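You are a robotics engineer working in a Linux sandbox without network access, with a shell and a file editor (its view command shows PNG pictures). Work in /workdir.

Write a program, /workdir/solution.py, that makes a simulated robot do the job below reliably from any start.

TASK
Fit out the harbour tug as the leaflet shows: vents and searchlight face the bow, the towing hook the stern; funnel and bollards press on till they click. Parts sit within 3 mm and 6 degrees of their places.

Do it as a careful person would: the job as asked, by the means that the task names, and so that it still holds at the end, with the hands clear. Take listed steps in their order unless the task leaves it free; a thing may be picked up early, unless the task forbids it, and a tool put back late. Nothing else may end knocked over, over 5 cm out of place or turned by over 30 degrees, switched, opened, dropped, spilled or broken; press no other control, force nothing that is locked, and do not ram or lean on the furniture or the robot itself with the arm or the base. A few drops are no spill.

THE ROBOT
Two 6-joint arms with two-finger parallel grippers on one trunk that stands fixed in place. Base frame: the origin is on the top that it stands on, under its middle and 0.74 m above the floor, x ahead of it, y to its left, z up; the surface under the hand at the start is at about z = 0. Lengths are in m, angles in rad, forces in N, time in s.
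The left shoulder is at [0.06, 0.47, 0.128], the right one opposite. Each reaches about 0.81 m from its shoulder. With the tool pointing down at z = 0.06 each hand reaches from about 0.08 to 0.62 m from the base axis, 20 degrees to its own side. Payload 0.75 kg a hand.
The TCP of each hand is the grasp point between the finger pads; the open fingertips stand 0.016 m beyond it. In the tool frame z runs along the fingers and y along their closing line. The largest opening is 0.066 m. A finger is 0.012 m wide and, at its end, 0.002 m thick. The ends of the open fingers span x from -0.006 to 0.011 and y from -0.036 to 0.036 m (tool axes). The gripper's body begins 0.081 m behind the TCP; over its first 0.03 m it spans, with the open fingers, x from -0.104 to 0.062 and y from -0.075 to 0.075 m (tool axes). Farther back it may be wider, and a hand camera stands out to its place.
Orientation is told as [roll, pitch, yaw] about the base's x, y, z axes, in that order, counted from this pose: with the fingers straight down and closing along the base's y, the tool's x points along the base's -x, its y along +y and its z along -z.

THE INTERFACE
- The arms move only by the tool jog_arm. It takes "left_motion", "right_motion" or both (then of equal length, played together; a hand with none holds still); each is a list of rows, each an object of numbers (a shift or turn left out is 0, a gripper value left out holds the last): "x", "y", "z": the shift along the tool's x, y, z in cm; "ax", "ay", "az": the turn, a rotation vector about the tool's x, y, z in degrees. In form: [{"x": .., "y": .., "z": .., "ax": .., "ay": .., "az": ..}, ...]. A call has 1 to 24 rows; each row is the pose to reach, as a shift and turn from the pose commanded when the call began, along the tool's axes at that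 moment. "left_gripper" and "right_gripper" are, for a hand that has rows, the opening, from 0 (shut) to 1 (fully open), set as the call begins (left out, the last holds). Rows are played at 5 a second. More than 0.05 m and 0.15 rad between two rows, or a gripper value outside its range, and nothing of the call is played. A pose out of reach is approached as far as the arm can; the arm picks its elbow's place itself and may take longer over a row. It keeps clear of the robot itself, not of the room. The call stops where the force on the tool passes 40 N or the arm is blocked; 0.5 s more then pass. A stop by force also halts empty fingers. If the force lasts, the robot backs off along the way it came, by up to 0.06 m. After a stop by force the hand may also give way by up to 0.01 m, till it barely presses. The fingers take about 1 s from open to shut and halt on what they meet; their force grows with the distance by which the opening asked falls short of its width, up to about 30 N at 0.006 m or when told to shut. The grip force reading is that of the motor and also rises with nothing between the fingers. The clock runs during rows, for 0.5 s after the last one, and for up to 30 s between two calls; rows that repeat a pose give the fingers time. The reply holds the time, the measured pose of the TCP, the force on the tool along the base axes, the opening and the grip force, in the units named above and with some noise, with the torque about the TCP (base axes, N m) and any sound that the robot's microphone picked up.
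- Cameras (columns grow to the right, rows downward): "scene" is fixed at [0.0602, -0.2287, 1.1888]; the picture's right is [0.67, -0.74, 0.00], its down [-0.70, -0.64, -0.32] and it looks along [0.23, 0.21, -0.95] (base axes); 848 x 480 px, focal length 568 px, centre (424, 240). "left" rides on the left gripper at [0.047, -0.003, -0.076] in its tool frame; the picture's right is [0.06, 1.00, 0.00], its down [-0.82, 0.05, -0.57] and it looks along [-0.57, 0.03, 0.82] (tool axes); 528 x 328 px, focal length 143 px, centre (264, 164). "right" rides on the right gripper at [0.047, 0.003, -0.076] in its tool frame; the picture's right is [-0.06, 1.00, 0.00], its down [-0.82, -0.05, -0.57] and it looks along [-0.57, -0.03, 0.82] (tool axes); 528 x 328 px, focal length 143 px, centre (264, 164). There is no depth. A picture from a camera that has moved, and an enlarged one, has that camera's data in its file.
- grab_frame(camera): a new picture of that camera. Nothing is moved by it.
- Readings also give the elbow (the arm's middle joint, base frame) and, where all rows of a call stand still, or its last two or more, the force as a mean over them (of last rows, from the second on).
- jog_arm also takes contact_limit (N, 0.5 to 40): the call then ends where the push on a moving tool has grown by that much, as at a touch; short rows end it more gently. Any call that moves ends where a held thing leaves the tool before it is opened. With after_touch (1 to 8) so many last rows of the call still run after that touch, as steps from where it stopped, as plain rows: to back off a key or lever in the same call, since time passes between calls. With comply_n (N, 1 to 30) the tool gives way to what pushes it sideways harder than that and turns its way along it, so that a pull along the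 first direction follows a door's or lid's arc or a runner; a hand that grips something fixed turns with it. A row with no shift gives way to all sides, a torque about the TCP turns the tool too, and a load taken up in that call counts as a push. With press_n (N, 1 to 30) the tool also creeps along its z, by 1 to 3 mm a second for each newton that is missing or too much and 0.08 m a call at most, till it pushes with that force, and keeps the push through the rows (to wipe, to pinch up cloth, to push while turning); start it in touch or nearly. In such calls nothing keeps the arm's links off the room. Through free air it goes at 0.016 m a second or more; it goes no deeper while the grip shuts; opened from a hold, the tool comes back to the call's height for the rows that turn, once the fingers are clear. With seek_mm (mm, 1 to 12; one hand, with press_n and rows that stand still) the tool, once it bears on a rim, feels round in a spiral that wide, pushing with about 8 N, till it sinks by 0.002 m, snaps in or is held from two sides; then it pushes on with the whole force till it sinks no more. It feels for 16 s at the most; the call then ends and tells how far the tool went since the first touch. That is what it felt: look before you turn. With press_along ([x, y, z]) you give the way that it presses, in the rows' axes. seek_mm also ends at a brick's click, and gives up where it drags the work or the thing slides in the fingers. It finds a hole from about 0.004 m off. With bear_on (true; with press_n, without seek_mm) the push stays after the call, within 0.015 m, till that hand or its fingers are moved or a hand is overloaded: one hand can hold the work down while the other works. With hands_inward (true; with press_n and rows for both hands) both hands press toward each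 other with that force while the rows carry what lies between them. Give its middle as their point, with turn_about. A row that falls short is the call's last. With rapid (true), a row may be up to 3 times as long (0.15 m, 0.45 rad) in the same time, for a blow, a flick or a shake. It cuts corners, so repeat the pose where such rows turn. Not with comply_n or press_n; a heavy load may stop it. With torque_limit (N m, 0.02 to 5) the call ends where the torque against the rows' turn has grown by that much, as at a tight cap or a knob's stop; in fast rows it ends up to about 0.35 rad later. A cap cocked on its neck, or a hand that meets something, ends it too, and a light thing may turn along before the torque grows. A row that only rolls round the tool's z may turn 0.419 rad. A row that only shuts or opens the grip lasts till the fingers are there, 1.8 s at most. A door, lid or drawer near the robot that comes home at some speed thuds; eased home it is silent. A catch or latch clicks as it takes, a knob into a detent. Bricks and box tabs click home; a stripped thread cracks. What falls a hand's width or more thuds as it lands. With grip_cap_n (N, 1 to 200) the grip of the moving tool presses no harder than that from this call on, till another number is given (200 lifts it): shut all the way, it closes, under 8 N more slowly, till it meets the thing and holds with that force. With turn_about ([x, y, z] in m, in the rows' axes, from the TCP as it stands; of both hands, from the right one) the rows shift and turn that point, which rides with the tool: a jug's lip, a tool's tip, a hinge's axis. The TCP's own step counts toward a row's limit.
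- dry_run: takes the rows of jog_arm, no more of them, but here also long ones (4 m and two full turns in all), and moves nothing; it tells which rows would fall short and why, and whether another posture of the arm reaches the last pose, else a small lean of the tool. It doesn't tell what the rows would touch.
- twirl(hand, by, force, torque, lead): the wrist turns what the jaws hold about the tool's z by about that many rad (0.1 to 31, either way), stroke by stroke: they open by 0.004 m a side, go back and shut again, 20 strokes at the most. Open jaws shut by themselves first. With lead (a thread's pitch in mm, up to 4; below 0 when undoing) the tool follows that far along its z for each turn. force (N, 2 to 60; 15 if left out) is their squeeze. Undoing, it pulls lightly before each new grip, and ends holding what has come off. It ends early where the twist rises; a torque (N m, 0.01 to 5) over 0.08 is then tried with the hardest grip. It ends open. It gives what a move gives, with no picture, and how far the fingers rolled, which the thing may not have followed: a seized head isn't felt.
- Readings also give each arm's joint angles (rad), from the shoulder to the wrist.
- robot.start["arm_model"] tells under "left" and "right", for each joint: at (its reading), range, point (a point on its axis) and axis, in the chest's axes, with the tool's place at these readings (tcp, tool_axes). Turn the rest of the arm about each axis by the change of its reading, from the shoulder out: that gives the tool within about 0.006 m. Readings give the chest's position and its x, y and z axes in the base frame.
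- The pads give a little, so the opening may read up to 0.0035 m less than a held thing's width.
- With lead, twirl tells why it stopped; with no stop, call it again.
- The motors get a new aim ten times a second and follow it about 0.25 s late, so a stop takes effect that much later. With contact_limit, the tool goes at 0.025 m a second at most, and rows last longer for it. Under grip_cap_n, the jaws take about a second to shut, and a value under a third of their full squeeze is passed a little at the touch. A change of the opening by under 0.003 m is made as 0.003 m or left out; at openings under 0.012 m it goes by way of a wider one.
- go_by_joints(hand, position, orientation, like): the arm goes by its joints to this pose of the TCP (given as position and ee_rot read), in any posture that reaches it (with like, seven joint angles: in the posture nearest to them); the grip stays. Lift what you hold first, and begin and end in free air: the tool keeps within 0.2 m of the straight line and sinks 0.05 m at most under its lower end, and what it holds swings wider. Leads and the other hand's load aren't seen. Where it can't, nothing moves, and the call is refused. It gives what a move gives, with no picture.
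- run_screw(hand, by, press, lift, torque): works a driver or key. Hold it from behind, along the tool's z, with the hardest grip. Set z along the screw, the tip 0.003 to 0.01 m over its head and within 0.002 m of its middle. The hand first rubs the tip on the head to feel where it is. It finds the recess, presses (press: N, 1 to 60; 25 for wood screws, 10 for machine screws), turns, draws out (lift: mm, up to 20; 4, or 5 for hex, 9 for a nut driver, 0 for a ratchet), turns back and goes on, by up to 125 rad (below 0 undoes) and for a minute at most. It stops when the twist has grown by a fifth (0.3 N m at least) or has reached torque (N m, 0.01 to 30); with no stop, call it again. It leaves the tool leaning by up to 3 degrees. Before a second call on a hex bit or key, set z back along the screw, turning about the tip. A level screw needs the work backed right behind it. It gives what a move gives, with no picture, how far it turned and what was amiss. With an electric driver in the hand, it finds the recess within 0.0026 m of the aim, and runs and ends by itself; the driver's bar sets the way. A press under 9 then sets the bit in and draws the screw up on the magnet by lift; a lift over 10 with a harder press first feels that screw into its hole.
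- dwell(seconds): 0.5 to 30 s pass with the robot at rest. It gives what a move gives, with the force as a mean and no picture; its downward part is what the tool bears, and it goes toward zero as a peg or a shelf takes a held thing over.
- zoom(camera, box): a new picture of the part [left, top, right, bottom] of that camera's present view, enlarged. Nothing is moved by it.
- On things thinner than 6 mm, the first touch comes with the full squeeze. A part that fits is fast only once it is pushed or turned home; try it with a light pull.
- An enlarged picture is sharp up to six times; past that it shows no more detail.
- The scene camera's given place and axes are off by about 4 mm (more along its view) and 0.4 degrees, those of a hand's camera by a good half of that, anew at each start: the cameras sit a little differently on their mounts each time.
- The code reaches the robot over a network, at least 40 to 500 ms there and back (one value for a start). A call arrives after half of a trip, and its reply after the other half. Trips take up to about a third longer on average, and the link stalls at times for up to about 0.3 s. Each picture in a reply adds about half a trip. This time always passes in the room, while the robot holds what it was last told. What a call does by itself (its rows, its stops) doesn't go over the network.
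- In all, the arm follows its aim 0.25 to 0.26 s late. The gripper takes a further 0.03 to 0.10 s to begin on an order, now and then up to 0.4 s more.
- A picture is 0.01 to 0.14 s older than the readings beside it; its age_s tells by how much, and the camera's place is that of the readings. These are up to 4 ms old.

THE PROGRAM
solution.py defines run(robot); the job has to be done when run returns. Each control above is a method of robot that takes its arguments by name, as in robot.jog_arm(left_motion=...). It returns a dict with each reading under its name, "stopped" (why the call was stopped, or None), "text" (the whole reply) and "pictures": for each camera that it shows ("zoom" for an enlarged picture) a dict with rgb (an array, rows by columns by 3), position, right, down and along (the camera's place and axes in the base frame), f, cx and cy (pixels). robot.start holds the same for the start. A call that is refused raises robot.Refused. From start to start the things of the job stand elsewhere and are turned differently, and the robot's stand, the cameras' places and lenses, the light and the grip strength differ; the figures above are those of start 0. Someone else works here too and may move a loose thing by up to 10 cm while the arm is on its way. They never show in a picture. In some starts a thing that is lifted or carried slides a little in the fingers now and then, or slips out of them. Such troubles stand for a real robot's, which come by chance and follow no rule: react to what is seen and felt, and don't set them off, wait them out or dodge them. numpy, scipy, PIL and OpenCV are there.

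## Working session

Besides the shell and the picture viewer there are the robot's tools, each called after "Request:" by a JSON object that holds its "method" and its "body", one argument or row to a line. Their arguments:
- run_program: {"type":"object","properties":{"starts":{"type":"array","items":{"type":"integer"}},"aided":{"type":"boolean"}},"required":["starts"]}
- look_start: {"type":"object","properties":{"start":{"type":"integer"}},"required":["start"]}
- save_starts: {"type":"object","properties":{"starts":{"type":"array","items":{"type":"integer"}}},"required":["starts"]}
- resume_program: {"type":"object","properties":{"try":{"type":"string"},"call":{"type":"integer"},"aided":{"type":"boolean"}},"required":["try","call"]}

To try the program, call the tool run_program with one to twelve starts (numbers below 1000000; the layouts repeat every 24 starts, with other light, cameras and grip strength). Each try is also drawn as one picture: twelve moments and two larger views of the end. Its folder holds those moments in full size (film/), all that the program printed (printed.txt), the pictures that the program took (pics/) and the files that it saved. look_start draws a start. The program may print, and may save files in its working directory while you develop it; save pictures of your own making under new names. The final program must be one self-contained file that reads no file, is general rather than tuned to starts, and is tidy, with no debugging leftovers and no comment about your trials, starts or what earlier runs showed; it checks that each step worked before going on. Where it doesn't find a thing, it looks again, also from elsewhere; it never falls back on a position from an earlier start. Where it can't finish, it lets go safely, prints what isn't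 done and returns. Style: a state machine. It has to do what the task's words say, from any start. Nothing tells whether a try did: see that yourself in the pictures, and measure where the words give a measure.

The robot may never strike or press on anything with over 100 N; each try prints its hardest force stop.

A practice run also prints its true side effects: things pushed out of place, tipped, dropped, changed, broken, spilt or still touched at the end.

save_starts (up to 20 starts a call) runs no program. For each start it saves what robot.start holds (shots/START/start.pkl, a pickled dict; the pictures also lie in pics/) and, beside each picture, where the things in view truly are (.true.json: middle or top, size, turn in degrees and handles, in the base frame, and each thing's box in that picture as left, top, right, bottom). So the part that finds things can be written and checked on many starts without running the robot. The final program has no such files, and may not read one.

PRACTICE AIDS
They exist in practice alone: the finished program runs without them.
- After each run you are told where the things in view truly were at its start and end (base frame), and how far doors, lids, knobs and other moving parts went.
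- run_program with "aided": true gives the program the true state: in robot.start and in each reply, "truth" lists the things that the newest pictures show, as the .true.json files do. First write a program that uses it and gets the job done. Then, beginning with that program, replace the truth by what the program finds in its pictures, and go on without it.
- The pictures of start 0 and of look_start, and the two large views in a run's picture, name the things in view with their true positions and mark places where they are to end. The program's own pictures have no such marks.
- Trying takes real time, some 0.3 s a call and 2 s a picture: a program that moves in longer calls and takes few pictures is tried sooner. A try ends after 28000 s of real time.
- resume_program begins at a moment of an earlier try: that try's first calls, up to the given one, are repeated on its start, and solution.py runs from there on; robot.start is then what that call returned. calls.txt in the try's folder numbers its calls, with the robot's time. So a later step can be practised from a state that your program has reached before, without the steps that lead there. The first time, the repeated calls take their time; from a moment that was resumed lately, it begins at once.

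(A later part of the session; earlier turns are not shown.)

View /workdir/runs/053_start2065/film.png

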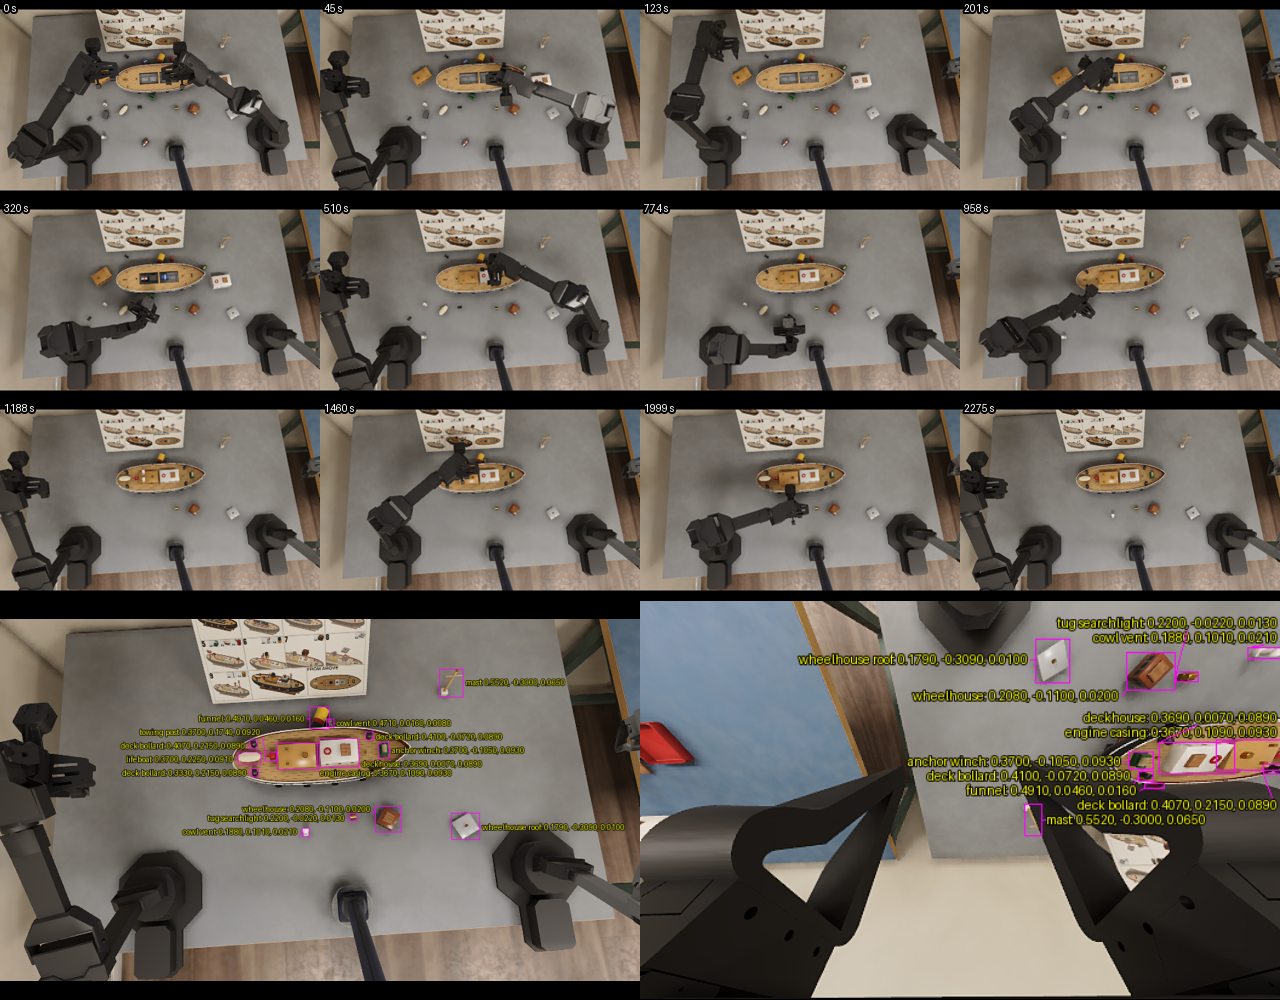

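```bash
cd /workdir; cat src/l_job.py
```

```text
# ---------------------------------------------------------------- the job


class Job:
    """The state machine: each state does one step, checks it, and gives the next state."""

    MOST_TRIES, MOST_PRESSES, MOST_SEARCHES, MOST_TROUBLES = 16, 7, 4, 40
    BUILT_OVER = (2, 3, 7, 8)

    def __init__(self, robot):
        self.rig = Rig(robot, self.hear)
        self.site = Site(self.rig)
        self.arms = list(self.rig.arms.values())
        self.slot = self.move = self.thing = self.arm = self.seat = self.hunch = None
        self.most_fitted = self.tries = self.misses = self.searches = self.troubles = self.repeats = self.pecks = 0
        self.upset = self.quitting = False
        self.stations, self.fits, self.last_seen = [], [], None

    def hear(self, snapped):
        """Notes that the clicking part nearest to a hand has snapped home, or has popped off again."""
        def distance(slot):
            return min(gap(arm.pose(), self.site.place_of(slot))[0] for arm in self.arms)
        if self.site.hull_start is not None:
            slot = min((slot for slot in self.site.slots if slot.kind.clicks), key=distance)
            slot.clicked, slot.reviewed = snapped, False

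    def wake(self):
        for arm in self.arms:
            arm.take_up()
        for arm in self.arms:
            park(self.site, arm)
        return self.find_hull

    def find_hull(self):
        """Looks for the hull from above, or else with the hands' cameras."""
        site = self.site
        if site.find_hull(self.rig.shoot("scene")):
            return self.measure
        for arm in self.arms:
            travel(site, arm, arm.chain.solve(tool_at([0.33, arm.chain.base[1, 3] / 4, 0.3], 0))[0])
            if site.find_hull(self.rig.shoot(arm.side)):
                return self.measure
        return self.give_up

    def measure(self):
        """Finds the leaflet's stand, and how the arms' readings are off."""
        site = self.site
        for arm in self.arms:
            park(site, arm)
        shot = self.rig.shoot("scene")
        site.find_leaflet(shot)
        site.learn_from_hull(self.rig.shoot("scene", apply(site.hull(), HULL.box), 0.03))
        for arm in self.arms:
            calibrate(site, arm)
            park(site, arm)
        site.find_leaflet(shot)
        self.last_seen = site.hull()[:3, 3]
        return self.survey

    def survey(self):
        """Looks over the whole table from above."""
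        site = self.site
        for arm in self.arms:
            park(site, arm)
        site.unseen = table_points(site)
        scan(site, "scene", self.upset)
        return self.inspect

    def inspect(self):
        """Takes a hand's camera to one part that is unsure, or to one place that has been hidden."""
        site = self.site
        unsure = [thing for thing in site.loose() if thing.wants_a_look()]
        if unsure:
            thing = min(unsure, key=lambda thing: min(np.linalg.norm(thing.middle() - arm.pose()[:3, 3]) for arm in self.arms))
            arm = look_at(site, thing.skin(), 0.19 + 0.05 * bool(site.missing()), [thing], thing.eyes)
            thing.eyes.append(self.rig.eye(arm.side if arm else "scene")[:3, 3])
        elif site.missing() and len(site.unseen):
            near = np.linalg.norm(site.unseen[:, None] - site.unseen, axis=2) < 0.07
            best = np.argmax(near.sum(1) / (0.3 + np.linalg.norm(site.unseen - self.last_seen, axis=1)) ** 4)
            arm = look_at(site, site.unseen[near[best]], 0.25)
            site.unseen = site.unseen[np.linalg.norm(site.unseen - site.unseen[best], axis=1) > 0.03]
        else:
            return self.search_deck if site.missing() and self.stations else self.choose
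        if arm:
            scan(site, arm.side, self.upset)
        return self.inspect

    def look_about(self):
        """Looks for a part near the hand, when it isn't where it was thought to be."""
        site, thing = self.site, self.thing
        if thing in site.things:
            site.things.remove(thing)
        self.last_seen, self.upset = thing.middle(), self.upset or thing.kind.slender or self.misses > 1
        deck_first = self.last_seen[2] > 0.07 and self.misses % 3 < 2
        self.stations = deck_stations(site, self.last_seen, 0.16) if deck_first else []
        if deck_first:
            take_stock_aboard(site, self.rig.shoot(self.arm.side, thing.corners(), 0.04))
        scan(site, self.arm.side, self.upset)
        return self.search_deck

    def search_deck(self):
        """Looks for missing parts on one stretch of the deck."""
        site = self.site
        if not site.missing():
            return self.inspect
        if not self.stations:
            return self.survey
        points = self.stations.pop(0)
        arm = look_at(site, points, 0.2, [slot.thing for slot in site.fitted()], slant=0.25 * self.searches)
        if arm:
            site.learn_from_hull(self.rig.zoom(arm.side, *CLEAR_OF_FINGERS))
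            take_stock_aboard(site, self.rig.shoot(arm.side, points, 0.02))
        return self.search_deck

    def choose(self):
        """Turns to the next slot, once the parts that it would cover have had a second look."""
        site, self.thing, self.move = self.site, None, None
        slot = next((slot for slot in site.slots if not slot.thing), None)
        due = [done for done in site.fitted() if not done.reviewed
               and (not slot or done.step < slot.step and (done.step in self.BUILT_OVER or done.wants_click()))]
        if self.quitting or not slot and not due:
            return self.finish
        self.slot = due[0] if due else slot
        if due:
            return self.review
        if any(thing.wants_a_look() for thing in site.loose()):
            return self.inspect
        if site.missing() and self.searches < (self.MOST_SEARCHES if slot.kind in site.missing() else 1):
            self.searches, self.upset = self.searches + 1, True
            self.stations = deck_stations(site, self.last_seen, 1.0) if slot.kind in site.missing() else []
            return self.survey
        self.tries = 1 if len(site.fitted()) > self.most_fitted else self.tries + 1
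        self.most_fitted = max(self.most_fitted, len(site.fitted()))
        return self.plan_move if site.loose(slot.kind) and self.tries <= self.MOST_TRIES else self.give_up

    def plan_move(self):
        """Plans the next move: one that keeps a later part within reach, or else one for the slot."""
        site, kind, move = self.site, self.slot.kind, None
        for thing in site.loose():
            thing.raise_to_table()
        for thing in site.loose() if self.slot.step > 2 else ():
            if not move and not thing.vetted and thing.kind is not kind:
                move = forestall(site, thing)
                thing.vetted = not move or self.tries > 5
        if not move:
            self.misses += 1
            move, cost, self.slot = plan(site, kind)
            if move and self.slot.setbacks and move.thing.pose[2, 2] < 0.5 and self.tries < self.MOST_TRIES - 5:
                move = stand_up(site, move.thing) or move
            for thing in site.loose(kind) if cost > 3 * EASY_COST else ():
                other = make_room(site, thing) or (None if move else fetch(site, thing))
                if other:
                    move = other
                    break
            if not move or self.misses % 4 == 0:
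                things = [move.thing] if move else site.loose(kind)
                move = next(filter(None, (shove_aside(site, thing) for thing in things if not thing.aboard())), move)
        if not move:
            for thing in site.loose(kind):
                thing.sure, thing.eyes = thing.aboard(), []
            return self.inspect
        if isinstance(move, Move) and move.take.cost > 2 * EASY_COST and self.tries <= self.MOST_TRIES // 2:
            move = evict(site, move.thing, move.take, 3 * MM, 2 * EASY_COST) or move
        self.move, self.thing, self.arm, self.repeats, self.hunch = move, move.thing, move.arm, 0, None
        return self.shove if isinstance(move, Shove) else self.approach

    def shove(self):
        """Slides a part that the fingers can't get round to a freer place."""
        site, thing, arm, take = self.site, self.thing, self.arm, self.move.take
        go_above(site, take, take.empty, take.opening)
        before = thing.middle()
        if look_again(site, self.rig.shoot(arm.side, thing.corners(), 0.03), thing):
            if np.linalg.norm(thing.middle() - before) > 5 * MM:
                return self.choose
            self.upset = True
            for tool in [shifted(take.tool, 0.01 * unit(take.empty)), take.tool] + self.move.tools:
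                go(arm, tool, 0.008)
        return self.look_about

    def approach(self):
        """Takes the hand near the part, and has a last look at how that lies."""
        site, thing, move, planned = self.site, self.thing, self.move, self.move.take
        go_above(site, planned, planned.empty, planned.opening)
        held, room = inverse(thing.pose) @ planned.tool, Room(site.solids([thing]))
        tight = room.for_hand(planned.tool[None], planned.opening)[0]
        if not look_again(site, self.rig.shoot(self.arm.side, thing.corners(), 0.03), thing):
            return self.look_about
        tool, room = thing.pose @ held, Room(site.solids([thing]))
        take = Stance(room, thing.kind, thing.pose).best_access(self.arm, tool[None], [planned.grip], move.width)
        self.repeats += 1
        if not take or take.cost > planned.cost + EASY_COST or self.repeats > 3:
            shift, turn = gap(tool, planned.tool)
            if shift > 4 * MM or turn > 5 * DEG or room.for_hand(planned.tool[None], planned.opening)[0] < tight - 3 * MM:
                return self.choose
            planned.tool = shifted(planned.tool, apply(tool, PAD[:3, 3]) - apply(planned.tool, PAD[:3, 3]))
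            return self.pick
        shift, turn = gap(shifted(take.tool, take.empty), shifted(planned.tool, planned.empty))
        move.take = take
        return self.approach if shift > 0.012 or turn > 0.15 else self.pick

    def pick(self):
        thing, arm, take = self.thing, self.arm, self.move.take
        go(arm, shifted(take.tool, take.empty))
        if thing.aboard():
            self.site.doubt_fitted()
        if not grasp(take, thing, self.move.width):
            self.upset = True
            arm.shunned.append(take.tool)
            arm.set_fingers(take.opening)
            go(arm, shifted(take.tool, take.empty))
            return self.look_about
        thing.holder, arm.load, self.repeats = arm, thing, 0
        for shift in take.loaded:
            go(arm, shifted(take.tool, shift))
        return self.carry

    def carry(self):
        """Takes the part to just over its target, or over the open table if it sits badly in the fingers."""
        move, arm = self.move, self.arm
        self.repeats += 1
        leave = self.repeats < 5 and move.target.access_with(arm, self.thing.grip, move.width)
        if not leave or leave.cost > move.worst_leave:
            self.slot.setbacks += move.target.seated
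            move.target, leave = place_for_load(self.site, arm, move.width) or way_back(self.site, move)
            move.worst_leave = leave.cost + 2 * EASY_COST
        move.leave = leave
        go_above(self.site, leave, leave.loaded[-1])
        return self.align

    def align(self):
        """Looks at how the part sits in the fingers, and at where it is to go."""
        site, move, arm, thing = self.site, self.move, self.arm, self.thing
        if is_empty(arm, move.width):
            raise Trouble("the part is gone from the fingers")
        if not study_grip(site, arm) and move.target.seated and self.tries < 3:
            return self.put_aside
        shift, turn = gap(move.leave.grip, thing.grip)
        if (shift > 4 * MM or turn > 6 * DEG) and self.repeats < 6:
            return self.carry
        self.seat = move.leave.tool @ move.leave.grip
        if move.target.seated:
            self.seat = study_ground(site, arm, self.slot) @ inverse(move.target.pose) @ self.seat
            self.hunch, self.pecks = (self.hunch, self.pecks) if self.hunch else (Hunch(), 0)
            return self.insert if not self.slot.bearer or self.slot.bearer.reviewed else self.put_aside
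        take_stock(site, self.rig.shoot(arm.side, apply(self.seat, thing.model.box), 0.04))
        room, leave = Room(site.solids()), move.leave
        if min(room.for_load(self.seat[None], thing.model), room.for_hand(leave.tool[None], leave.opening)) < LEAST_ROOM:
            return self.put_aside if self.repeats < 8 else self.set_down
        return self.set_down

    def put_aside(self):
        """Gives up on the target, so that the part is carried to the open table."""
        self.repeats = max(self.repeats, 5)
        return self.carry

    def set_down(self):
        thing, arm = self.thing, self.arm
        tool = self.seat @ inverse(thing.grip)
        go(arm, shifted(tool, 0.008 * UP))
        bear_down(arm, shifted(tool, -MM * UP), 1.0, 0.006)
        thing.pose, thing.cov = self.seat, level_doubt(self.seat, 3, 0.5, 0.4, 4)
        thing.moves, thing.vetted, thing.holder = thing.moves + 1, True, None
        self.upset |= thing.fallen()
        self.let_go(0.0)
        return self.choose

    def insert(self):
        """Makes one try at the seat; after a miss the grip is looked at anew."""
        site, thing, arm, slot = self.site, self.thing, self.arm, self.slot
        self.pecks += 1
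        if try_seat(site, arm, slot, self.seat, self.hunch, 5.0 if thing.kind.clicks else 5.0 + min(2 * self.tries, 8)):
            if slot.bearer and not thing.kind.clicks:
                self.seat = site.home_of(slot)
                take_up_play(arm, self.seat)
            site.fit_into(slot, thing)
            self.fits = []
            self.let_go(1.5)
            return self.verify
        study_grip(site, arm)
        shift, turn = gap(self.move.leave.grip, thing.grip)
        if self.pecks % 6 and shift < 4 * MM and turn < 6 * DEG:
            return self.insert
        go(arm, shifted(arm.pose(), 0.02 * UP))
        arm.take_up()
        if self.pecks >= 12 + 2 * min(self.tries, 4):
            arm.shunned.append(self.move.leave.tool)
            return self.put_aside
        return self.carry

    def let_go(self, force):
        """Centres the part, opens the fingers while it bears on its seat with a force, and draws the hand away."""
        arm, leave = self.arm, self.move.leave
        nudge = np.clip(1.5 * (self.seat - arm.pose() @ self.thing.grip)[:3, 3], -MM, MM) * [1, 1, 0]
        arm.load, self.misses = None, 0
        arm.slide(shifted(arm.pose(), nudge), push=-force * UP)
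        here = arm.pose()
        arm.set_fingers(leave.opening)
        if gap(here, arm.pose())[0] > 1.5 * MM:
            ease_to(arm, here, (1.0, 1.0, 1.0), 2)
        go(arm, shifted(here, leave.empty))

    def review(self):
        """Goes for a second look at a fitted part, from a side that shows its height."""
        site, thing = self.site, self.slot.thing
        self.thing, self.slot.reviewed, thing.eyes, self.fits = thing, True, [], []
        if not seen_aslant(site, self.arm, thing):
            self.arm = look_at(site, thing.skin(), 0.18, [thing], slant=0.7) or self.arm
        return self.verify

    def verify(self):
        """Looks whether the part sits in its place, and again from elsewhere if it doesn't seem to."""
        site, thing, slot = self.site, self.thing, self.slot
        if self.fits:
            self.arm = look_at(site, thing.skin(), 0.17, [thing], thing.eyes, 0.6) or self.arm
        self.seat = study_ground(site, self.arm, slot)
        shot = self.rig.shoot(self.arm.side, apply(self.seat, thing.model.box), 0.014)
        self.fits.append(study_seated(site, shot, thing, self.seat))
        thing.eyes.append(shot.pose()[:3, 3])
        if sum(1 if fit.seated else -int(borne_out(fit)) for fit in self.fits) < 1:
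            if len(self.fits) == 1 and self.move and not borne_out(self.fits[0]):
                return self.feel
            return self.verify if len(self.fits) < 3 + any(fit.seated for fit in self.fits) else self.mend
        play = np.clip((inverse(self.seat) @ self.fits[-1].pose)[:3, 3], -MM, MM) * [0.6, 0.6, 0]
        thing.pose, self.searches = site.place_of(slot) @ frame(play), 0
        return self.press if slot.wants_click() and slot.presses < self.MOST_PRESSES else self.choose

    def feel(self):
        """Shuts the fingers that have just let go of a part, in case it has stayed on one of them."""
        thing, arm = self.thing, self.arm
        arm.set_fingers(0.0)
        if is_empty(arm, self.move.width):
            arm.set_fingers(self.move.leave.opening)
            return self.verify
        self.slot.clear()
        thing.slot, thing.holder, arm.load, self.repeats = None, arm, thing, 0
        return self.carry

    def mend(self):
        """Decides what is to be done about a part that isn't in its place."""
        thing, slot, fit = self.thing, self.slot, max(self.fits, key=lambda fit: fit.support)
        if borne_out(fit) and on_its_stud(thing.kind, self.seat, fit.pose) and slot.presses < 2 and thing.votes.argmax() == 0:
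            return self.press
        slot.clear()
        self.site.doubt_fitted()
        thing.slot, self.upset = None, True
        if not borne_out(fit):
            return self.look_about
        thing.pose = fit.pose
        thing.face_as_seen()
        thing.cov = level_doubt(thing.pose, 1, 1, 2, 2)
        return self.choose

    def press(self):
        """Presses a part home with the shut fingertips."""
        site, thing, slot = self.site, self.thing, self.slot
        slot.presses, thing.eyes, self.fits, self.move = slot.presses + 1, [], [], None
        access = way_to_press(site, thing)
        if access:
            self.arm = arm = access.arm
            go_above(site, access, access.empty, 0.0)
            top = apply(study_ground(site, arm, slot), thing.kind.crown)
            tool = shifted(access.tool, top - apply(thing.pose, thing.kind.crown))
            touch_top(arm, slot, tool)
            press_home(arm, slot, min(28 + slot.presses, 30) if thing.kind.clicks else 20)
            go(arm, shifted(tool, 0.01 * UP))
            go(arm, shifted(tool, access.empty))
            arm.set_fingers(FULL_OPENING / 2)
            if slot.wants_click():
                arm.shunned.append(access.tool)
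        return self.verify

    def recover(self):
        """Gets the arms going again after a step went wrong."""
        site, arm, thing = self.site, self.arm, self.thing
        self.troubles += 1
        self.quitting |= self.troubles > self.MOST_TROUBLES
        if self.troubles > self.MOST_TROUBLES + 6:
            return self.report
        if arm and arm.load:
            self.rig.call("dwell", seconds=1.0)
            if is_empty(arm, self.move.width):
                thing.pose, thing.holder, arm.load = arm.pose() @ thing.grip, None, None
                return self.find_dropped
        for one in self.arms:
            if one.adrift:
                back_off(site, one)
        if arm and arm.load:
            arm.shunned.append(self.move.leave.tool)
            return self.put_aside if self.quitting else self.carry
        if self.quitting:
            return self.finish
        if self.last_seen is None:
            return self.find_hull if site.hull_start is None else self.measure
        if thing and thing.slot:
            return self.verify
        if self.move:
            self.move.arm.shunned.append(self.move.take.tool)
        return self.inspect

    def find_dropped(self):
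        """Frees the hand from which a part has slipped; over its seat, the part may have fallen into place."""
        thing, arm, slot = self.thing, self.arm, self.slot
        self.upset = True
        self.site.things.remove(thing)
        for one in self.arms:
            back_off(self.site, one)
        arm.set_fingers(FULL_OPENING)
        if not self.move.target.seated or np.linalg.norm((thing.pose - self.move.target.pose)[:2, 3]) > 0.01:
            return self.look_about
        self.site.things.append(thing)
        self.site.fit_into(slot, thing)
        self.fits, self.move = [], None
        return self.verify

    def give_up(self):
        self.quitting = True
        return self.finish

    def finish(self):
        for arm in self.arms:
            park(self.site, arm)
        return self.report

    def report(self):
        undone = [slot.kind.name for slot in self.site.slots if not slot.thing]
        unheard = [slot.kind.name for slot in self.site.fitted() if slot.wants_click()]
        if undone:
            print("Not fitted: " + ", ".join(undone))
        if unheard:
            print("In place, but not heard to click: " + ", ".join(unheard))
        if not undone and not unheard:
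            print("The tug is fitted out.")


def run(robot):
    job = Job(robot)
    state = job.wake
    while state:
        try:
            state = state()
        except (Trouble, ValueError, IndexError, cv2.error):
            state = job.recover
```

```bash
cd /workdir; cat src/k_hand.py; cat src/d_with_kit.py
```

```text
# ---------------------------------------------------------------- handling a part

GENTLE_GRIP, MOST_TURN = 7, 4.2 * DEG


def in_tool(grip, shift, turn):
    """The covariance of a held part's pose from deviations (mm, degrees) along and about the axes at the pads."""
    carry = adjoint(inverse(grip) @ PAD)
    return carry @ spread(shift, turn) @ carry.T


def go(arm, target, pace=0.02, **options):
    stopped = arm.slide(target, pace, **options)
    if stopped:
        raise Trouble(stopped)


def ease_to(arm, target, within, tries):
    """Takes the tool straight to a pose, and corrects what it misses by along the base's axes."""
    for _ in range(tries):
        go(arm, target, 0.012)
        if (np.abs(arm.pose()[:3, 3] - target[:3, 3]) < np.array(within) * MM).all():
            break


def go_above(site, access, shift, opening=None):
    travel(site, access.arm, access.arm.chain.solve(shifted(access.tool, shift))[0], opening)


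def back_off(site, arm):
    """Takes a hand that was stopped into free air by the roomiest way."""
    here, room, choices = arm.pose(), Room(site.solids()), []
    arm.adrift = False
    for way in (UP, unit(UP - here[:3, 2]), -here[:3, 2]):
        if arm.straight(here, shifted(here, 0.05 * way)) is not None:
            tools = frames(here[:3, 3] + np.outer([0.01, 0.02, 0.035, 0.05], way), here[:3, :3])
            choices.append((room.for_hand(tools, arm.opening()).sum(), way))
    if choices and here[2, 3] < 0.28:
        arm.slide(shifted(here, 0.05 * max(choices, key=lambda choice: choice[0])[1]))
    arm.take_up()
    if arm.aim_guessed:
        park(site, arm)


def holds(arm, width):
    return abs(arm.opening() - width + 0.5 * MM) < max(4 * MM, 0.12 * width) and arm.opening() > 2.5 * MM


def is_empty(arm, width):
    return arm.opening() < max(min(width - 6 * MM, 0.5 * width), 2.5 * MM)


def grasp(access, thing, width):
    """Closes the fingers on a part; tells whether they hold it."""
    arm = access.arm
    if abs(arm.opening() - access.opening) > 1.5 * MM:
        arm.set_fingers(access.opening)
    go(arm, shifted(access.tool, 0.012 * unit(access.empty)))
    go(arm, access.tool, 0.012)
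    short = arm.pose()[:3, 3] - access.tool[:3, 3]
    if short @ unit(access.empty) > 7 * MM:
        return False
    if (np.abs(short) > [1.5 * MM, 1.5 * MM, 1.2 * MM]).any():
        ease_to(arm, access.tool, (1.5, 1.5, 1.2), 2)
    for _ in range(2):
        if apply(arm.pose(), hand_at(access.opening))[:, 2].min() < 5 * MM and arm.pushes_down() > 8:
            go(arm, shifted(arm.pose(), 1.5 * MM * UP))
    missed = to_twist(inverse(access.tool @ PAD) @ arm.pose() @ PAD) * [1, 0, 1, 0, 1, 0]
    arm.set_fingers(0.0, GENTLE_GRIP)
    arm.set_fingers(0.0)
    thing.grip = PAD @ inverse(from_twist(missed)) @ inverse(PAD) @ access.grip
    return holds(arm, width)


def study_grip(site, arm):
    """Finds in a picture how the part sits in the fingers; gives the fit, or None if it can't be made out."""
    thing = arm.load
    shot = site.rig.shoot(arm.side, apply(arm.pose() @ thing.grip, thing.model.box), 0.012)
    search, best = Search(site, shot, [thing]), None

    def fit_near(grip, shift, turn):
        cov = in_tool(grip, shift, turn)
        return search.judge(thing.kind, locate(thing.model, search.view, shot.tool() @ grip, cov, 3.0, 3000))

    for margin, *doubt in ((0.0, (0.7, 0.4, 0.7), (1, 1.5, 1)), (0.04, (3, 0.6, 3), (2, 9, 2)), (0.1, (5, 1, 5), (6, 20, 6))):
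        if not best or best.support < 0.55 or margin < 0.1:
            fit = fit_near(thing.grip, *doubt)
            fit.traced -= 50 * gap(shot.tool() @ thing.grip, fit.pose)[1]
            best = fit if not best or fit.support > best.support + margin and fit.traced > best.traced else best
    for swing in (45, -45, 80, -80):
        if best.support < 0.62:
            fit = fit_near(PAD @ frame(axes=rot_y(swing * DEG)) @ inverse(PAD) @ thing.grip, (3, 0.6, 3), (2, 10, 2))
            best = fit if fit.support > max(best.support, 0.4) + 0.15 and fit.score > 1.5 * best.score + 10 else best
    if best.support < 0.42:
        return None
    thing.grip = inverse(shot.tool()) @ best.pose
    return best


def study_ground(site, arm, slot):
    """Where pictures show a slot to be, by the hull and by the part that bears the slot."""
    hull = site.learn_from_hull(site.rig.zoom(arm.side, np.array([264, 110]), 0.67))
    seen = np.eye(4) if hull is None else hull @ inverse(site.hull())
    if slot.bearer:
        bearer = slot.bearer.thing
        search, T = Search(site, site.rig.shoot(arm.side, bearer.corners(), 0.008), [bearer]), seen @ bearer.pose
        doubt = level_doubt(T, 1.3, 0.4, 0.3, 1) + search.shot.wobble(T)
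        fit = search.judge(bearer.kind, locate(bearer.model, search.view, T, doubt, 3.0, 1500))
        if fit.support > 0.55 and fit.shown > 0.25 and gap(T, fit.pose)[0] < (1 + 6 * fit.shown) * MM:
            return fit.pose @ slot.place
        if fit.support < 0.4 < fit.shown:
            site.doubt_fitted()
    return seen @ site.place_of(slot)


def bear_down(arm, target, force, pace=0.01, rest=0):
    """Lowers the tool toward a pose and pushes down with a force; tells how far above the pose it stays."""
    path = arm.straight(arm.pose(), target)
    if path is None:
        raise Trouble("the way leaves the arm's reach")
    stopped = arm.follow(np.r_[path, path[-1:]], pace, push=-force * UP, rest=rest)
    if stopped:
        raise Trouble(stopped)
    return arm.pose()[2, 3] - target[2, 3]


def touch_top(arm, slot, tool):
    """Sets the shut fingertips on a part, again if they land so far off its middle that they would cock it."""
    for _ in range(3):
        ease_to(arm, shifted(tool, (slot.kind.entry + 3 * MM) * UP), (0.8, 0.8, 1.5), 3)
        bear_down(arm, tool, 4.0)
        if slot.clicked or np.linalg.norm((arm.pose() - tool)[:2, 3]) < 1.5 * MM:
            break


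def press_home(arm, slot, most):
    """Pushes straight down, harder each time, till a click is heard or the force reads as high as it may."""
    here, force = arm.pose(), 9
    while force < (34 if slot.kind.clicks else 14) and not slot.clicked and arm.pushes_down() < most:
        bear_down(arm, frame([*here[:2, 3], arm.pose()[2, 3] - 0.5 * MM], here[:3, :3]), force, 0.012, 2)
        force += 4 if arm.pushes_down() < 27 else 2


def rise_over(seat, pose, model):
    """How far the highest corner of a part's underside stands above its seat."""
    return apply(inverse(seat) @ pose, model.box[::2])[:, 2].max()


class Hunch:
    """Where, beside the place that the pictures gave, a seat may truly lie."""

    STEP, CATCH = 0.25 * MM, 1.1 * MM

    def __init__(self):
        self.offsets = np.stack(np.meshgrid(*[np.arange(-20, 21) * self.STEP] * 2, [0.0], indexing="ij"), -1)[:, :, 0]
        squares = (self.offsets ** 2).sum(-1)
        self.odds = np.exp(-0.5 * squares / (0.8 * MM) ** 2) + 0.04 * np.exp(-0.5 * squares / (2 * MM) ** 2)

    def best(self):
        return self.offsets.reshape(-1, 3)[cv2.GaussianBlur(self.odds, (0, 0), 0.7 * self.CATCH / self.STEP).argmax()]

    def rule_out(self, offset):
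        self.odds *= 1 - 0.85 / (1 + (np.linalg.norm((self.offsets - offset)[..., :2], axis=-1) / self.CATCH) ** 6)


def try_seat(site, arm, slot, seat, hunch, force):
    """Lowers the held part once where its seat most likely is; tells whether it went all the way down."""
    thing, entry = arm.load, arm.load.kind.entry
    tool = shifted(seat, hunch.best()) @ inverse(thing.grip)
    ease_to(arm, shifted(tool, (entry + 3.5 * MM) * UP), (0.6, 0.6, 1.5), 3)
    left = bear_down(arm, shifted(tool, max(0.3 * entry, entry - 6 * MM) * UP), 2.5)
    offset, sank = (arm.pose() @ thing.grip - seat)[:3, 3], left < min(0.7 * entry, 6 * MM) - 2.6 * MM
    if sank:
        here = arm.pose()
        bear_down(arm, frame([*here[:2, 3], tool[2, 3]], here[:3, :3]), force, rest=2 * thing.kind.clicks)
        study_grip(site, arm)
        if slot.clicked or rise_over(seat, arm.pose() @ thing.grip, thing.model) < min(0.45 * entry, 3.5 * MM):
            return True
    hunch.rule_out(offset)
    here = arm.pose()
    go(arm, shifted(here, (entry + 4 * MM - apply(inverse(seat) @ here @ thing.grip, thing.model.box)[:, 2].min()) * UP))
    return False


def take_up_play(arm, home):
    """Eases a seated part toward its place on the hull, so that the play of stacked joints doesn't add up."""
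    off = (home - arm.pose() @ arm.load.grip)[:3, 3] * [1, 1, 0]
    if np.linalg.norm(off) > 1.2 * MM:
        tool = shifted(arm.pose(), np.clip(off, -2 * MM, 2 * MM))
        ease_to(arm, shifted(tool, 1.5 * MM * UP), (0.6, 0.6, 1.2), 3)
        bear_down(arm, tool, 3.0)


def misplacement(kind, seat, pose):
    """The shift and the angle by which a part is off its seat, allowing for its equal turns."""
    low = np.minimum(kind.model.centre, [np.inf, np.inf, 0.02])
    shift = apply(pose, low) - apply(seat, low)
    if kind.turns == ROUND:
        return shift, np.arccos(min(seat[:3, 2] @ pose[:3, 2], 1))
    return shift, min(gap(seat @ equal, pose)[1] for equal in kind.equals)


def mishaps(kind):
    """The ways in which a part may have missed its seat: raised, on a rim, or turned on its stud; and the doubt about each."""
    yield frame(0.4 * kind.entry * UP), (1.5, 0.4 * kind.entry / MM, 4.0, 4.0)
    if kind.entry < 6 * MM:
        for way in spin(2, np.arange(4) * np.pi / 2)[:, :, 0]:
            length = np.abs(way) @ kind.model.size
            edge, tilt = frame(-length / 2 * way), from_twist(np.r_[0, 0, 0, 4 * MM / length * np.cross(way, UP)])
            yield shifted(edge @ tilt @ inverse(edge), 1.5 * MM * way), (1.2, 0.6, 1.5, 2.0)
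    elif kind.turns < ROUND and kind.model.size[0] < 0.03:
        for turn in (6 * DEG, -6 * DEG):
            yield frame(axes=rot_z(turn)), (0.5, 0.3, 0.5, 2.0)


def study_seated(site, shot, thing, seat):
    """Fits a part at its seat and about it; gives the best fit, which tells whether the part is in its place."""
    search, kind, fits = Search(site, shot, [thing]), thing.kind, []
    for mishap, doubt in [(np.eye(4), (0.5, 0.3, 0.5, 2.0)), *mishaps(kind)]:
        T = seat @ mishap
        fits.append(search.judge(kind, locate(kind.model, search.view, T, level_doubt(T, *doubt) + shot.wobble(T), 3.0, 2500)))
    needed = fits[0].support + (0.12 if fits[0].support > 0.6 else 0.04)
    best = max((fit for fit in fits if fit.support > needed and fit.traced > fits[0].traced),
               key=lambda fit: fit.support, default=fits[0])
    search.vote(thing, seat, level_doubt(seat, 1, 0.5, 1, 2))
    shift, turn = misplacement(kind, seat, best.pose)
    sight = unit(apply(seat, kind.model.centre) - shot.pose()[:3, 3])
    across, along = np.linalg.norm(np.cross(shift, sight)), abs(shift @ sight)
    near = across < np.clip(0.3 * kind.entry, 1.7 * MM, 2.4 * MM) and along < 3.5 * MM and turn < MOST_TURN
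    best.seated = best.support > 0.5 and near and thing.votes.argmax() == 0
    return best


def on_its_stud(kind, seat, pose):
    """Whether a part has entered its seat the right way round, so that a push can take it home."""
    shift, turn = misplacement(kind, seat, pose)
    tilt = np.arccos(min(seat[:3, 2] @ pose[:3, 2], 1))
    on_the_rim = tilt > (12 if kind.entry > 6 * MM else 5.5) * DEG or shift[2] > kind.entry - MM
    return not on_the_rim and np.linalg.norm(shift[:2]) < 3 * MM and turn < np.hypot(tilt, 0.8 * MOST_TURN)


def seen_aslant(site, arm, thing):
    """Whether a hand's camera has a clear, slanting view of a part from where it is."""
    camera = Camera({**site.rig.wide[arm.side], "rgb": np.empty(site.rig.shapes[arm.side][::-1])}, site.rig.eye(arm.side),
                    site.solids([thing]) + [(solid, arm.pose()) for solid in finger_solids(arm.opening())])
    sight = thing.middle() - camera.pose[:3, 3]
    return (np.linalg.norm(sight) < 0.25 and unit(sight)[2] > -0.85 and unit(sight) @ camera.pose[:3, 2] > 0.75
            and camera.sees(thing.skin()).mean() > 0.7)

# ---------------------------------------------------------------- the parts' kinds and places

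# Each colour as the logarithms of red and of blue over green and of its brightness, all against the table's grey.
COLOURS = {"black": (0.03, -0.02, -1.15), "blue": (-0.4, 0.47, -0.36), "brass": (0.3, -0.7, -0.55),
           "brown": (0.45, -0.3, -0.7), "cream": (0.02, -0.11, 0.36), "fir": (-0.39, -0.31, -0.88),
           "green": (-0.5, -0.56, -0.58), "lead": (0.0, 0.02, -0.4), "lens": (0.05, -0.16, 0.08),
           "maroon": (0.6, -0.1, -1.2), "ochre": (0.26, -0.51, -0.12), "pale": (0.01, -0.01, 0.16),
           "pine": (0.19, -0.35, -0.02), "red": (1.05, -0.08, -0.68), "rope": (0.1, -0.21, 0.02),
           "rust": (0.7, -0.44, -0.7), "steel": (0.03, -0.03, -0.29), "white": (0.01, -0.03, 0.33),
           "wood": (0.32, -0.38, -0.22), "yellow": (0.14, -1.05, -0.04)}
ROUND = 24
FINGERTIP, PAD_MIDDLE = 16.3, 3.4
# The cost of a pinch that is good enough to fetch a part out of a corner, but not to fit it.
MAKESHIFT = 5.0
# The most that a grasp costs in which the hand's camera can't see a part's foot, and that camera's line of sight.
END_ON, LENS_TO_PADS = 3.0, unit([-0.44, 0.0, 0.9])


def pinch(axis, width, places, cost=0.0, depth=4.0, leeway=45):
    """Places where the fingers can close along an axis, to within leeway degrees, reaching past each by depth."""
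    axis = np.eye(3)[axis] if np.isscalar(axis) else axis
    return [(np.array(place, float), axis, width, cost, depth, leeway) for place in places]


def faces(length, width, heights, cost=0.0, x=0.0):
    """Pinches on the four sides of a block, at their middles and towards their ends."""
    pinches = []
    for axis, across, along in ((1, width, length), (0, length, width)):
        steps = [0.0] if along < 30 else np.linspace(7 - along / 2, along / 2 - 7, 3 if along < 60 else 5)
        for step in steps if across < 60 else ():
            pinches += pinch(axis, across, [[x + step * axis, step * (1 - axis), z] for z in heights], cost + abs(step) / 20)
    return pinches


def shaft(diameter, heights, cost=0.0, depth=4.0, x=0.0):
    """Pinches all round an upright cylinder."""
    return [one for a in np.arange(ROUND // 2) * 2 * np.pi / ROUND
            for one in pinch(rot_z(a)[:, 0], diameter, [[x, 0, z] for z in heights], cost, depth)]


class Kind:
    """One kind of part: turns counts its equal turns about z, and it sinks by entry (mm) into its seat.

    Its top hides its foot from a camera that looks along it to within end_on degrees."""

    def __init__(self, name, model, turns, pinches, entry=8.0, clicks=False, end_on=14):
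        self.name, self.model, self.turns, self.entry, self.clicks = name, model, turns, entry * MM, clicks
        self.equals = frames(np.zeros(3), spin(2, np.arange(turns) * 2 * np.pi / turns))
        self.facings = frames(np.zeros(3), spin(2, np.arange(max(4 // turns, 1)) * np.pi / 2))
        grasps, widths, costs, leeways = [], [], [], []
        for place, axis, width, cost, depth, leeway in pinches:
            for side in (axis, -axis):
                ahead = -UP if abs(side[2]) < 0.5 else np.eye(3)[0]
                axes = np.c_[np.cross(side, ahead), side, ahead] @ spin(1, np.arange(48) * np.pi / 24)
                grasps.append(frames((place - axes @ [PAD_MIDDLE, 0, FINGERTIP - depth]) * MM, axes))
                widths.append(np.full(48, width * MM))
                costs.append(np.full(48, cost))
                leeways.append(np.full(48, leeway * DEG))
        self.grasps, self.widths, self.costs, self.leeways = map(np.concatenate, (grasps, widths, costs, leeways))
        self.costs += min(end_on / 8, END_ON) * (np.abs(self.grasps[:, 2, :3] @ LENS_TO_PADS) > np.cos(end_on * DEG))
        self.slender = model.size[2] > 2.5 * model.size[:2].max()
        self.crown = model.points[np.linalg.norm(model.points[:, :2], axis=1) < 3.5 * MM, 2].max() * UP
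        self.families = self.find_families()
        self.rests = self.find_rests()
        self.usual = [rest for rest in self.rests if abs(rest[2, 2] - (not clicks)) < 0.1][:1]

    def find_families(self):
        """Numbers the grasps so that those which differ by an equal turn have the same number."""
        keys = [(grasps[:, :3] * [1, 1, 1, 50]).reshape(-1, 12) for grasps in (self.grasps, self.equals[-1] @ self.grasps)]
        distance, after = cKDTree(keys[0]).query(keys[1])
        families = np.arange(len(self.grasps))
        after = np.where(distance < 1e-3, after, families)
        for _ in range(self.turns):
            families = np.minimum(families, families[after])
        return families

    def find_rests(self):
        """The poses in which the part can lie on a level, with its middle over the origin, the steadiest first."""
        points = np.concatenate([s.corners + s.radius * np.sign(s.corners - s.corners.mean(0)) for s in self.model.solids])
        points = points - self.model.points.mean(0)
        ups = -ConvexHull(points).equations[:, :3]
        found = []
        for up in ups[np.unique(ups.round(3), axis=0, return_index=True)[1]]:
            R = Rotation.align_vectors([UP], [up])[0].as_matrix()
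            laid = points @ R.T
            foot = cv2.convexHull(np.float32(laid[laid[:, 2] < laid[:, 2].min() + 0.05 * MM, :2] / MM))
            found.append((cv2.pointPolygonTest(foot, (0, 0), True) * MM / -laid[:, 2].min(), R))
        rests = []
        for steadiness, R in sorted(found, key=lambda entry: -entry[0]):
            if steadiness > 0.08 and all((self.equals[:, :3, :3] @ R[2] @ rest[2, :3]).max() < 0.95 for rest in rests):
                lowest = min((s.corners @ R[2]).min() - s.radius for s in self.model.solids)
                rests.append(frame([*-(R @ self.model.centre)[:2], -lowest], R))
        return rests


class Slot:
    """A part's place (mm) on the hull, or on the part in another slot, and the leaflet's step that fills it."""

    def __init__(self, step, kind, place, bearer=None):
        self.step, self.kind, self.place, self.bearer = step, kind, frame(np.array(place) * MM), bearer
        self.setbacks = 0
        self.clear()

    def clear(self):
        self.thing, self.clicked, self.reviewed, self.presses = None, False, False, 0

    def wants_click(self):
        return self.kind.clicks and not self.clicked


def kit_slots():
    """The leaflet's steps; every part's x is to point to the bow."""
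    motor = Kind("drive motor", drive_motor(), 2, pinch(1, 21, [[x, 0, 17.4] for x in (0, -9, 9)], depth=3.5)
                 + pinch(0, 30, [[0, 0, 19]], 1.0), entry=4)
    ballast = Kind("ballast weight", ballast_weight(), 2, faces(34, 26, (12, 16)) + pinch(2, 22, [[0, 0, 11]], 1.0), entry=4)
    battery = Kind("battery pack", battery_pack(), 2, faces(35, 19, (13, 18)) + pinch(2, 25.5, [[0, 0, 13]], 1.0), entry=4)
    receiver = Kind("radio receiver", radio_receiver(), 2, faces(28, 22, (11, 15)) + pinch(2, 22, [[0, 0, 11]], 1.0), entry=4)
    casing = Kind("engine casing", engine_casing(), 1, faces(92, 58, (24, 29)) + shaft(14, [41], 4.0, 3.5, 20)
                  + pinch(2, 36, [[x, 0, 18] for x in (0, 38, -38)], 3.0), entry=14)
    house = Kind("deckhouse", deckhouse(), 1, faces(92, 58, (26, 34)) + faces(24, 28, [46], 3.0, 16)
                 + pinch(2, 42, [[x, y, 21] for x in (-8, 38) for y in (-20, 20)], 3.0), entry=14)
    bitt = Kind("bollard", bollard(), ROUND, shaft(12, [10], depth=3.0) + pinch(2, 22, [[0, 0, 11]], 1.0, 3.0, 17),
                clicks=True, end_on=0)
    winch = Kind("anchor winch", anchor_winch(), 2, pinch(1, 28, [[0, 0, 19.5]]) + faces(22, 32, [6.5], 0.8))
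    boat = Kind("lifeboat", lifeboat(), 2, pinch(1, 25.3, [[0, 0, 20.5]], depth=7.0) + pinch(0, 36, [[0, 0, 5.5]], 2.0)
                + pinch(2, 26, [[0, 0, 13]], 3.0) + pinch(0, 56, [[0, 0, 22]], MAKESHIFT))
    post = Kind("towing post", towing_post(), 1, pinch(1, 14, [[0, 0, z] for z in (13, 20)]) + pinch(0, 14, [[0, 0, 8]], 1.0)
                + pinch(2, 28, [[0, 0, 14]], 3.0))
    vent = Kind("cowl vent", cowl_vent(), 1, faces(13, 13, [7.5]) + shaft(9.4, [19], 1.0))
    stack = Kind("funnel", funnel(), ROUND, shaft(32, [34, 46], depth=6.0), entry=10, clicks=True)
    bridge = Kind("wheelhouse", wheelhouse(), 2, faces(44, 46, (17, 25)) + faces(24, 28, [37.5], 4.0))
    roof = Kind("wheelhouse roof", wheelhouse_roof(), 2, faces(50, 54, [6]) + faces(6, 6, [16], 4.0)
                + pinch(2, 11, [[x, y, 5.5] for x, y in ((18, 0), (-18, 0), (0, 20), (0, -20))], 3.0), entry=5)
    lamp = Kind("searchlight", searchlight(), 1, pinch(1, 15, [[0, 0, 19]]) + pinch(0, 15.5, [[0, 0, 19]], 0.3)
                + faces(12.2, 12.2, [7], 0.3), end_on=23)
    pole = Kind("mast", mast(), 2, shaft(6.8, [56]) + shaft(6.5, [70], 0.3) + faces(18, 18, [9]), end_on=23)
    bays = ((motor, -71.5), (ballast, -29.5), (battery, 29.5), (receiver, 71.5))
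    slots = [Slot(2, kind, [x, 0, BAY_FLOOR]) for kind, x in bays]
    aft, fore = Slot(3, casing, [-50.5, 0, BAY_FLOOR]), Slot(3, house, [50.5, 0, BAY_FLOOR])
    slots += [aft, fore] + [Slot(4, bitt, [x, side * y, DECK]) for x, y in ((-157, 37), (130, 40)) for side in (1, -1)]
    slots += [Slot(5, kind, [x, 0, DECK]) for kind, x in ((winch, 163), (boat, -167), (post, -111))]
    slots += [Slot(6, vent, [-24, y, 36], aft) for y in (18, -18)] + [Slot(6, stack, [20, 0, 36], aft)]
    cabin = Slot(7, bridge, [16, 0, 42], fore)
    top = Slot(8, roof, [0, 0, 34], cabin)
    return slots + [cabin, top, Slot(9, lamp, [0, 0, 11], top), Slot(9, pole, [118, 0, DECK])]
```

```bash
cd /workdir; cat dev/pp.py; ls runs/053_start2065/pics | grep png | tr '\n' ' ' | head -c 6000; echo; cat runs/053_start2065/pics/$(ls runs/053_start2065/pics | grep json | sed -n 100p); grep -n dwell runs/053_start20*/calls.txt
```

```text
import sys,glob,cv2,numpy as np,os
run=sys.argv[1]; ims=[]; W=int(os.environ.get('W',420)); C=int(os.environ.get('C',3))
for n in sys.argv[2:]:
    f=glob.glob(f'runs/{run}/pics/{int(n):03d}_*.png')
    if not f: print('none',n); continue
    im=cv2.imread(f[0]); im=cv2.resize(im,(W,int(W*328/528))); cv2.putText(im,os.path.basename(f[0])[:-4],(3,14),0,.5,(0,255,255),1); ims.append(im)
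while len(ims)%C: ims.append(ims[0]*0)
cv2.imwrite('t1.png',np.vstack([np.hstack(ims[i:i+C]) for i in range(0,len(ims),C)]))
000_left.png 000_right.png 000_scene.png 007_scene.png 008_scene.png 009_zoom.png 010_zoom.png 013_zoom.png 016_zoom.png 018_zoom.png 021_zoom.png 023_zoom.png 026_zoom.png 029_zoom.png 031_zoom.png 034_zoom.png 036_scene.png 037_zoom.png 038_zoom.png 039_zoom.png 041_zoom.png 042_zoom.png 043_zoom.png 045_zoom.png 046_zoom.png 047_zoom.png 049_zoom.png 050_zoom.png 051_zoom.png 053_zoom.png 054_zoom.png 055_zoom.png 058_left.png 059_zoom.png 060_zoom.png 061_zoom.png 062_zoom.png 063_zoom.png 065_zoom.png 066_zoom.png 067_zoom.png 068_zoom.png 070_zoom.png 071_zoom.png 072_zoom.png 073_zoom.png 076_left.png 077_zoom.png 078_zoom.png 079_zoom.png 080_zoom.png 081_zoom.png 082_zoom.png 083_zoom.png 085_zoom.png 086_zoom.png 088_left.png 089_zoom.png 091_zoom.png 092_zoom.png 093_zoom.png 094_zoom.png 095_zoom.png 096_zoom.png 1001_zoom.png 1005_zoom.png 1009_zoom.png 100_right.png 1010_zoom.png 1011_zoom.png 1016_zoom.png 1021_zoom.png 1025_zoom.png 1029_zoom.png 102_zoom.png 1033_zoom.png 1039_zoom.png 103_zoom.png 1041_zoom.png 1045_zoom.png 1046_zoom.png 1047_zoom.png 104_zoom.png 1053_zoom.png 1057_zoom.png 105_zoom.png 1062_zoom.png 1066_zoom.png 1068_zoom.png 106_zoom.png 1081_zoom.png 1082_zoom.png 1090_zoom.png 1098_zoom.png 1099_zoom.png 109_right.png 1100_zoom.png 1106_zoom.png 110_zoom.png 1110_zoom.png 1115_zoom.png 111_zoom.png 1120_zoom.png 1127_zoom.png 112_zoom.png 1133_zoom.png 1137_zoom.png 1138_zoom.png 1139_zoom.png 113_zoom.png 1145_zoom.png 114_zoom.png 1151_zoom.png 1156_zoom.png 115_zoom.png 1162_zoom.png 1166_zoom.png 116_zoom.png 1170_zoom.png 1174_zoom.png 1175_zoom.png 1176_zoom.png 1182_zoom.png 1187_zoom.png 1192_zoom.png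 1196_zoom.png 119_right.png 1200_zoom.png 1207_zoom.png 120_zoom.png 1211_zoom.png 1212_zoom.png 1213_zoom.png 1218_zoom.png 1223_zoom.png 1227_zoom.png 122_right.png 1233_zoom.png 1239_zoom.png 123_zoom.png 1243_zoom.png 1247_zoom.png 1248_zoom.png 1255_zoom.png 1263_zoom.png 1264_zoom.png 126_right.png 1272_zoom.png 127_zoom.png 1280_zoom.png 1281_zoom.png 1288_zoom.png 1297_zoom.png 1298_zoom.png 1305_zoom.png 1313_zoom.png 1314_zoom.png 1321_zoom.png 132_zoom.png 1330_zoom.png 1331_zoom.png 1338_zoom.png 1346_zoom.png 1347_zoom.png 1354_zoom.png 1362_zoom.png 1363_zoom.png 1370_zoom.png 1378_zoom.png 1379_zoom.png 1387_zoom.png 1395_zoom.png 1396_zoom.png 1403_zoom.png 1411_zoom.png 1412_zoom.png 144_zoom.png 145_zoom.png 150_zoom.png 155_zoom.png 156_zoom.png 158_zoom.png 168_zoom.png 169_zoom.png 175_zoom.png 182_zoom.png 183_zoom.png 185_zoom.png 196_zoom.png 198_zoom.png 204_zoom.png 209_zoom.png 210_zoom.png 213_zoom.png 225_zoom.png 226_zoom.png 236_zoom.png 245_zoom.png 246_zoom.png 251_zoom.png 257_zoom.png 258_zoom.png 262_zoom.png 263_zoom.png 264_zoom.png 265_zoom.png 268_zoom.png 269_zoom.png 271_zoom.png 272_zoom.png 276_zoom.png 284_zoom.png 285_zoom.png 291_zoom.png 297_zoom.png 298_zoom.png 301_zoom.png 310_zoom.png 311_zoom.png 317_zoom.png 324_zoom.png 325_zoom.png 327_zoom.png 328_zoom.png 330_zoom.png 331_zoom.png 334_zoom.png 343_zoom.png 344_zoom.png 353_zoom.png 361_zoom.png 362_zoom.png 366_zoom.png 370_zoom.png 371_zoom.png 374_zoom.png 383_zoom.png 384_zoom.png 389_zoom.png 397_zoom.png 398_zoom.png 405_zoom.png 414_zoom.png 415_zoom.png 421_zoom.png 426_zoom.png 431_zoom.png 432_zoom.png 434_zoom.png 444_zoom.png 445_zoom.png 448_zoom.png 457_zoom.png 458_zoom.png 466_zoom.png 475_zoom.png 476_zoom.png 480_zoom.png 484_zoom.png 485_zoom.png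 487_zoom.png 496_zoom.png 497_zoom.png 506_zoom.png 517_zoom.png 518_zoom.png 524_zoom.png 530_zoom.png 531_zoom.png 534_zoom.png 540_zoom.png 541_zoom.png 543_zoom.png 553_zoom.png 554_zoom.png 560_zoom.png 565_zoom.png 566_zoom.png 570_zoom.png 579_zoom.png 580_zoom.png 584_zoom.png 588_zoom.png 589_zoom.png 593_zoom.png 605_zoom.png 607_zoom.png 608_zoom.png 616_zoom.png 624_zoom.png 625_zoom.png 629_zoom.png 633_zoom.png 634_zoom.png 637_zoom.png 645_zoom.png 646_zoom.png 647_zoom.png 651_zoom.png 657_zoom.png 658_zoom.png 659_zoom.png 661_zoom.png 673_zoom.png 675_zoom.png 676_zoom.png 677_zoom.png 681_zoom.png 687_zoom.png 688_zoom.png 689_zoom.png 692_zoom.png 693_zoom.png 694_zoom.png 697_zoom.png 698_zoom.png 699_zoom.png 702_zoom.png 703_zoom.png 708_zoom.png 719_zoom.png 721_zoom.png 722_zoom.png 731_zoom.png 732_zoom.png 736_zoom.png 745_zoom.png 746_zoom.png 747_zoom.png 753_zoom.png 759_zoom.png 765_zoom.png 770_zoom.png 774_zoom.png 779_zoom.png 783_zoom.png 784_zoom.png 785_zoom.png 790_zoom.png 795_zoom.png 800_zoom.png 806_zoom.png 812_zoom.png 817_zoom.png 821_zoom.png 822_zoom.png 823_zoom.png 829_zoom.png 834_zoom.png 836_zoom.png 840_zoom.png 843_zoom.png 848_zoom.png 852_zoom.png 857_zoom.png 861_zoom.png 862_zoom.png 872_zoom.png 873_zoom.png 876_zoom.png 884_zoom.png 885_zoom.png 887_zoom.png 891_zoom.png 896_zoom.png 898_zoom.png 902_zoom.png 914_zoom.png 915_zoom.png 922_zoom.png 923_zoom.png 925_zoom.png 935_zoom.png 936_zoom.png 937_zoom.png 942_zoom.png 948_zoom.png 952_zoom.png 958_zoom.png 964_zoom.png 970_zoom.png 974_zoom.png 975_zoom.png 976_zoom.png 982_zoom.png 986_zoom.png 990_zoom.png 994_zoom.png 
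{"position": [0.3493, 0.188, 0.2012], "right": [0.9995, 0.0262, -0.0181], "down": [0.0315, -0.7284, 0.6844], "along": [0.0048, -0.6846, -0.7288], "f": 451.5, "cx": 267.5, "cy": 162.1, "age_s": 0.028}runs/053_start2065/calls.txt:846:846 1491.2 s dwell
runs/053_start2065/calls.txt:1010:1010 1717.0 s dwell
```

```bash
cd /workdir; C=4 W=400 python3 dev/pp.py 053_start2065 284 285 291 297 298 328 330 331 645 646 647 651 657 658 659 661 673 675 676 677
```

```text
(no output)
```

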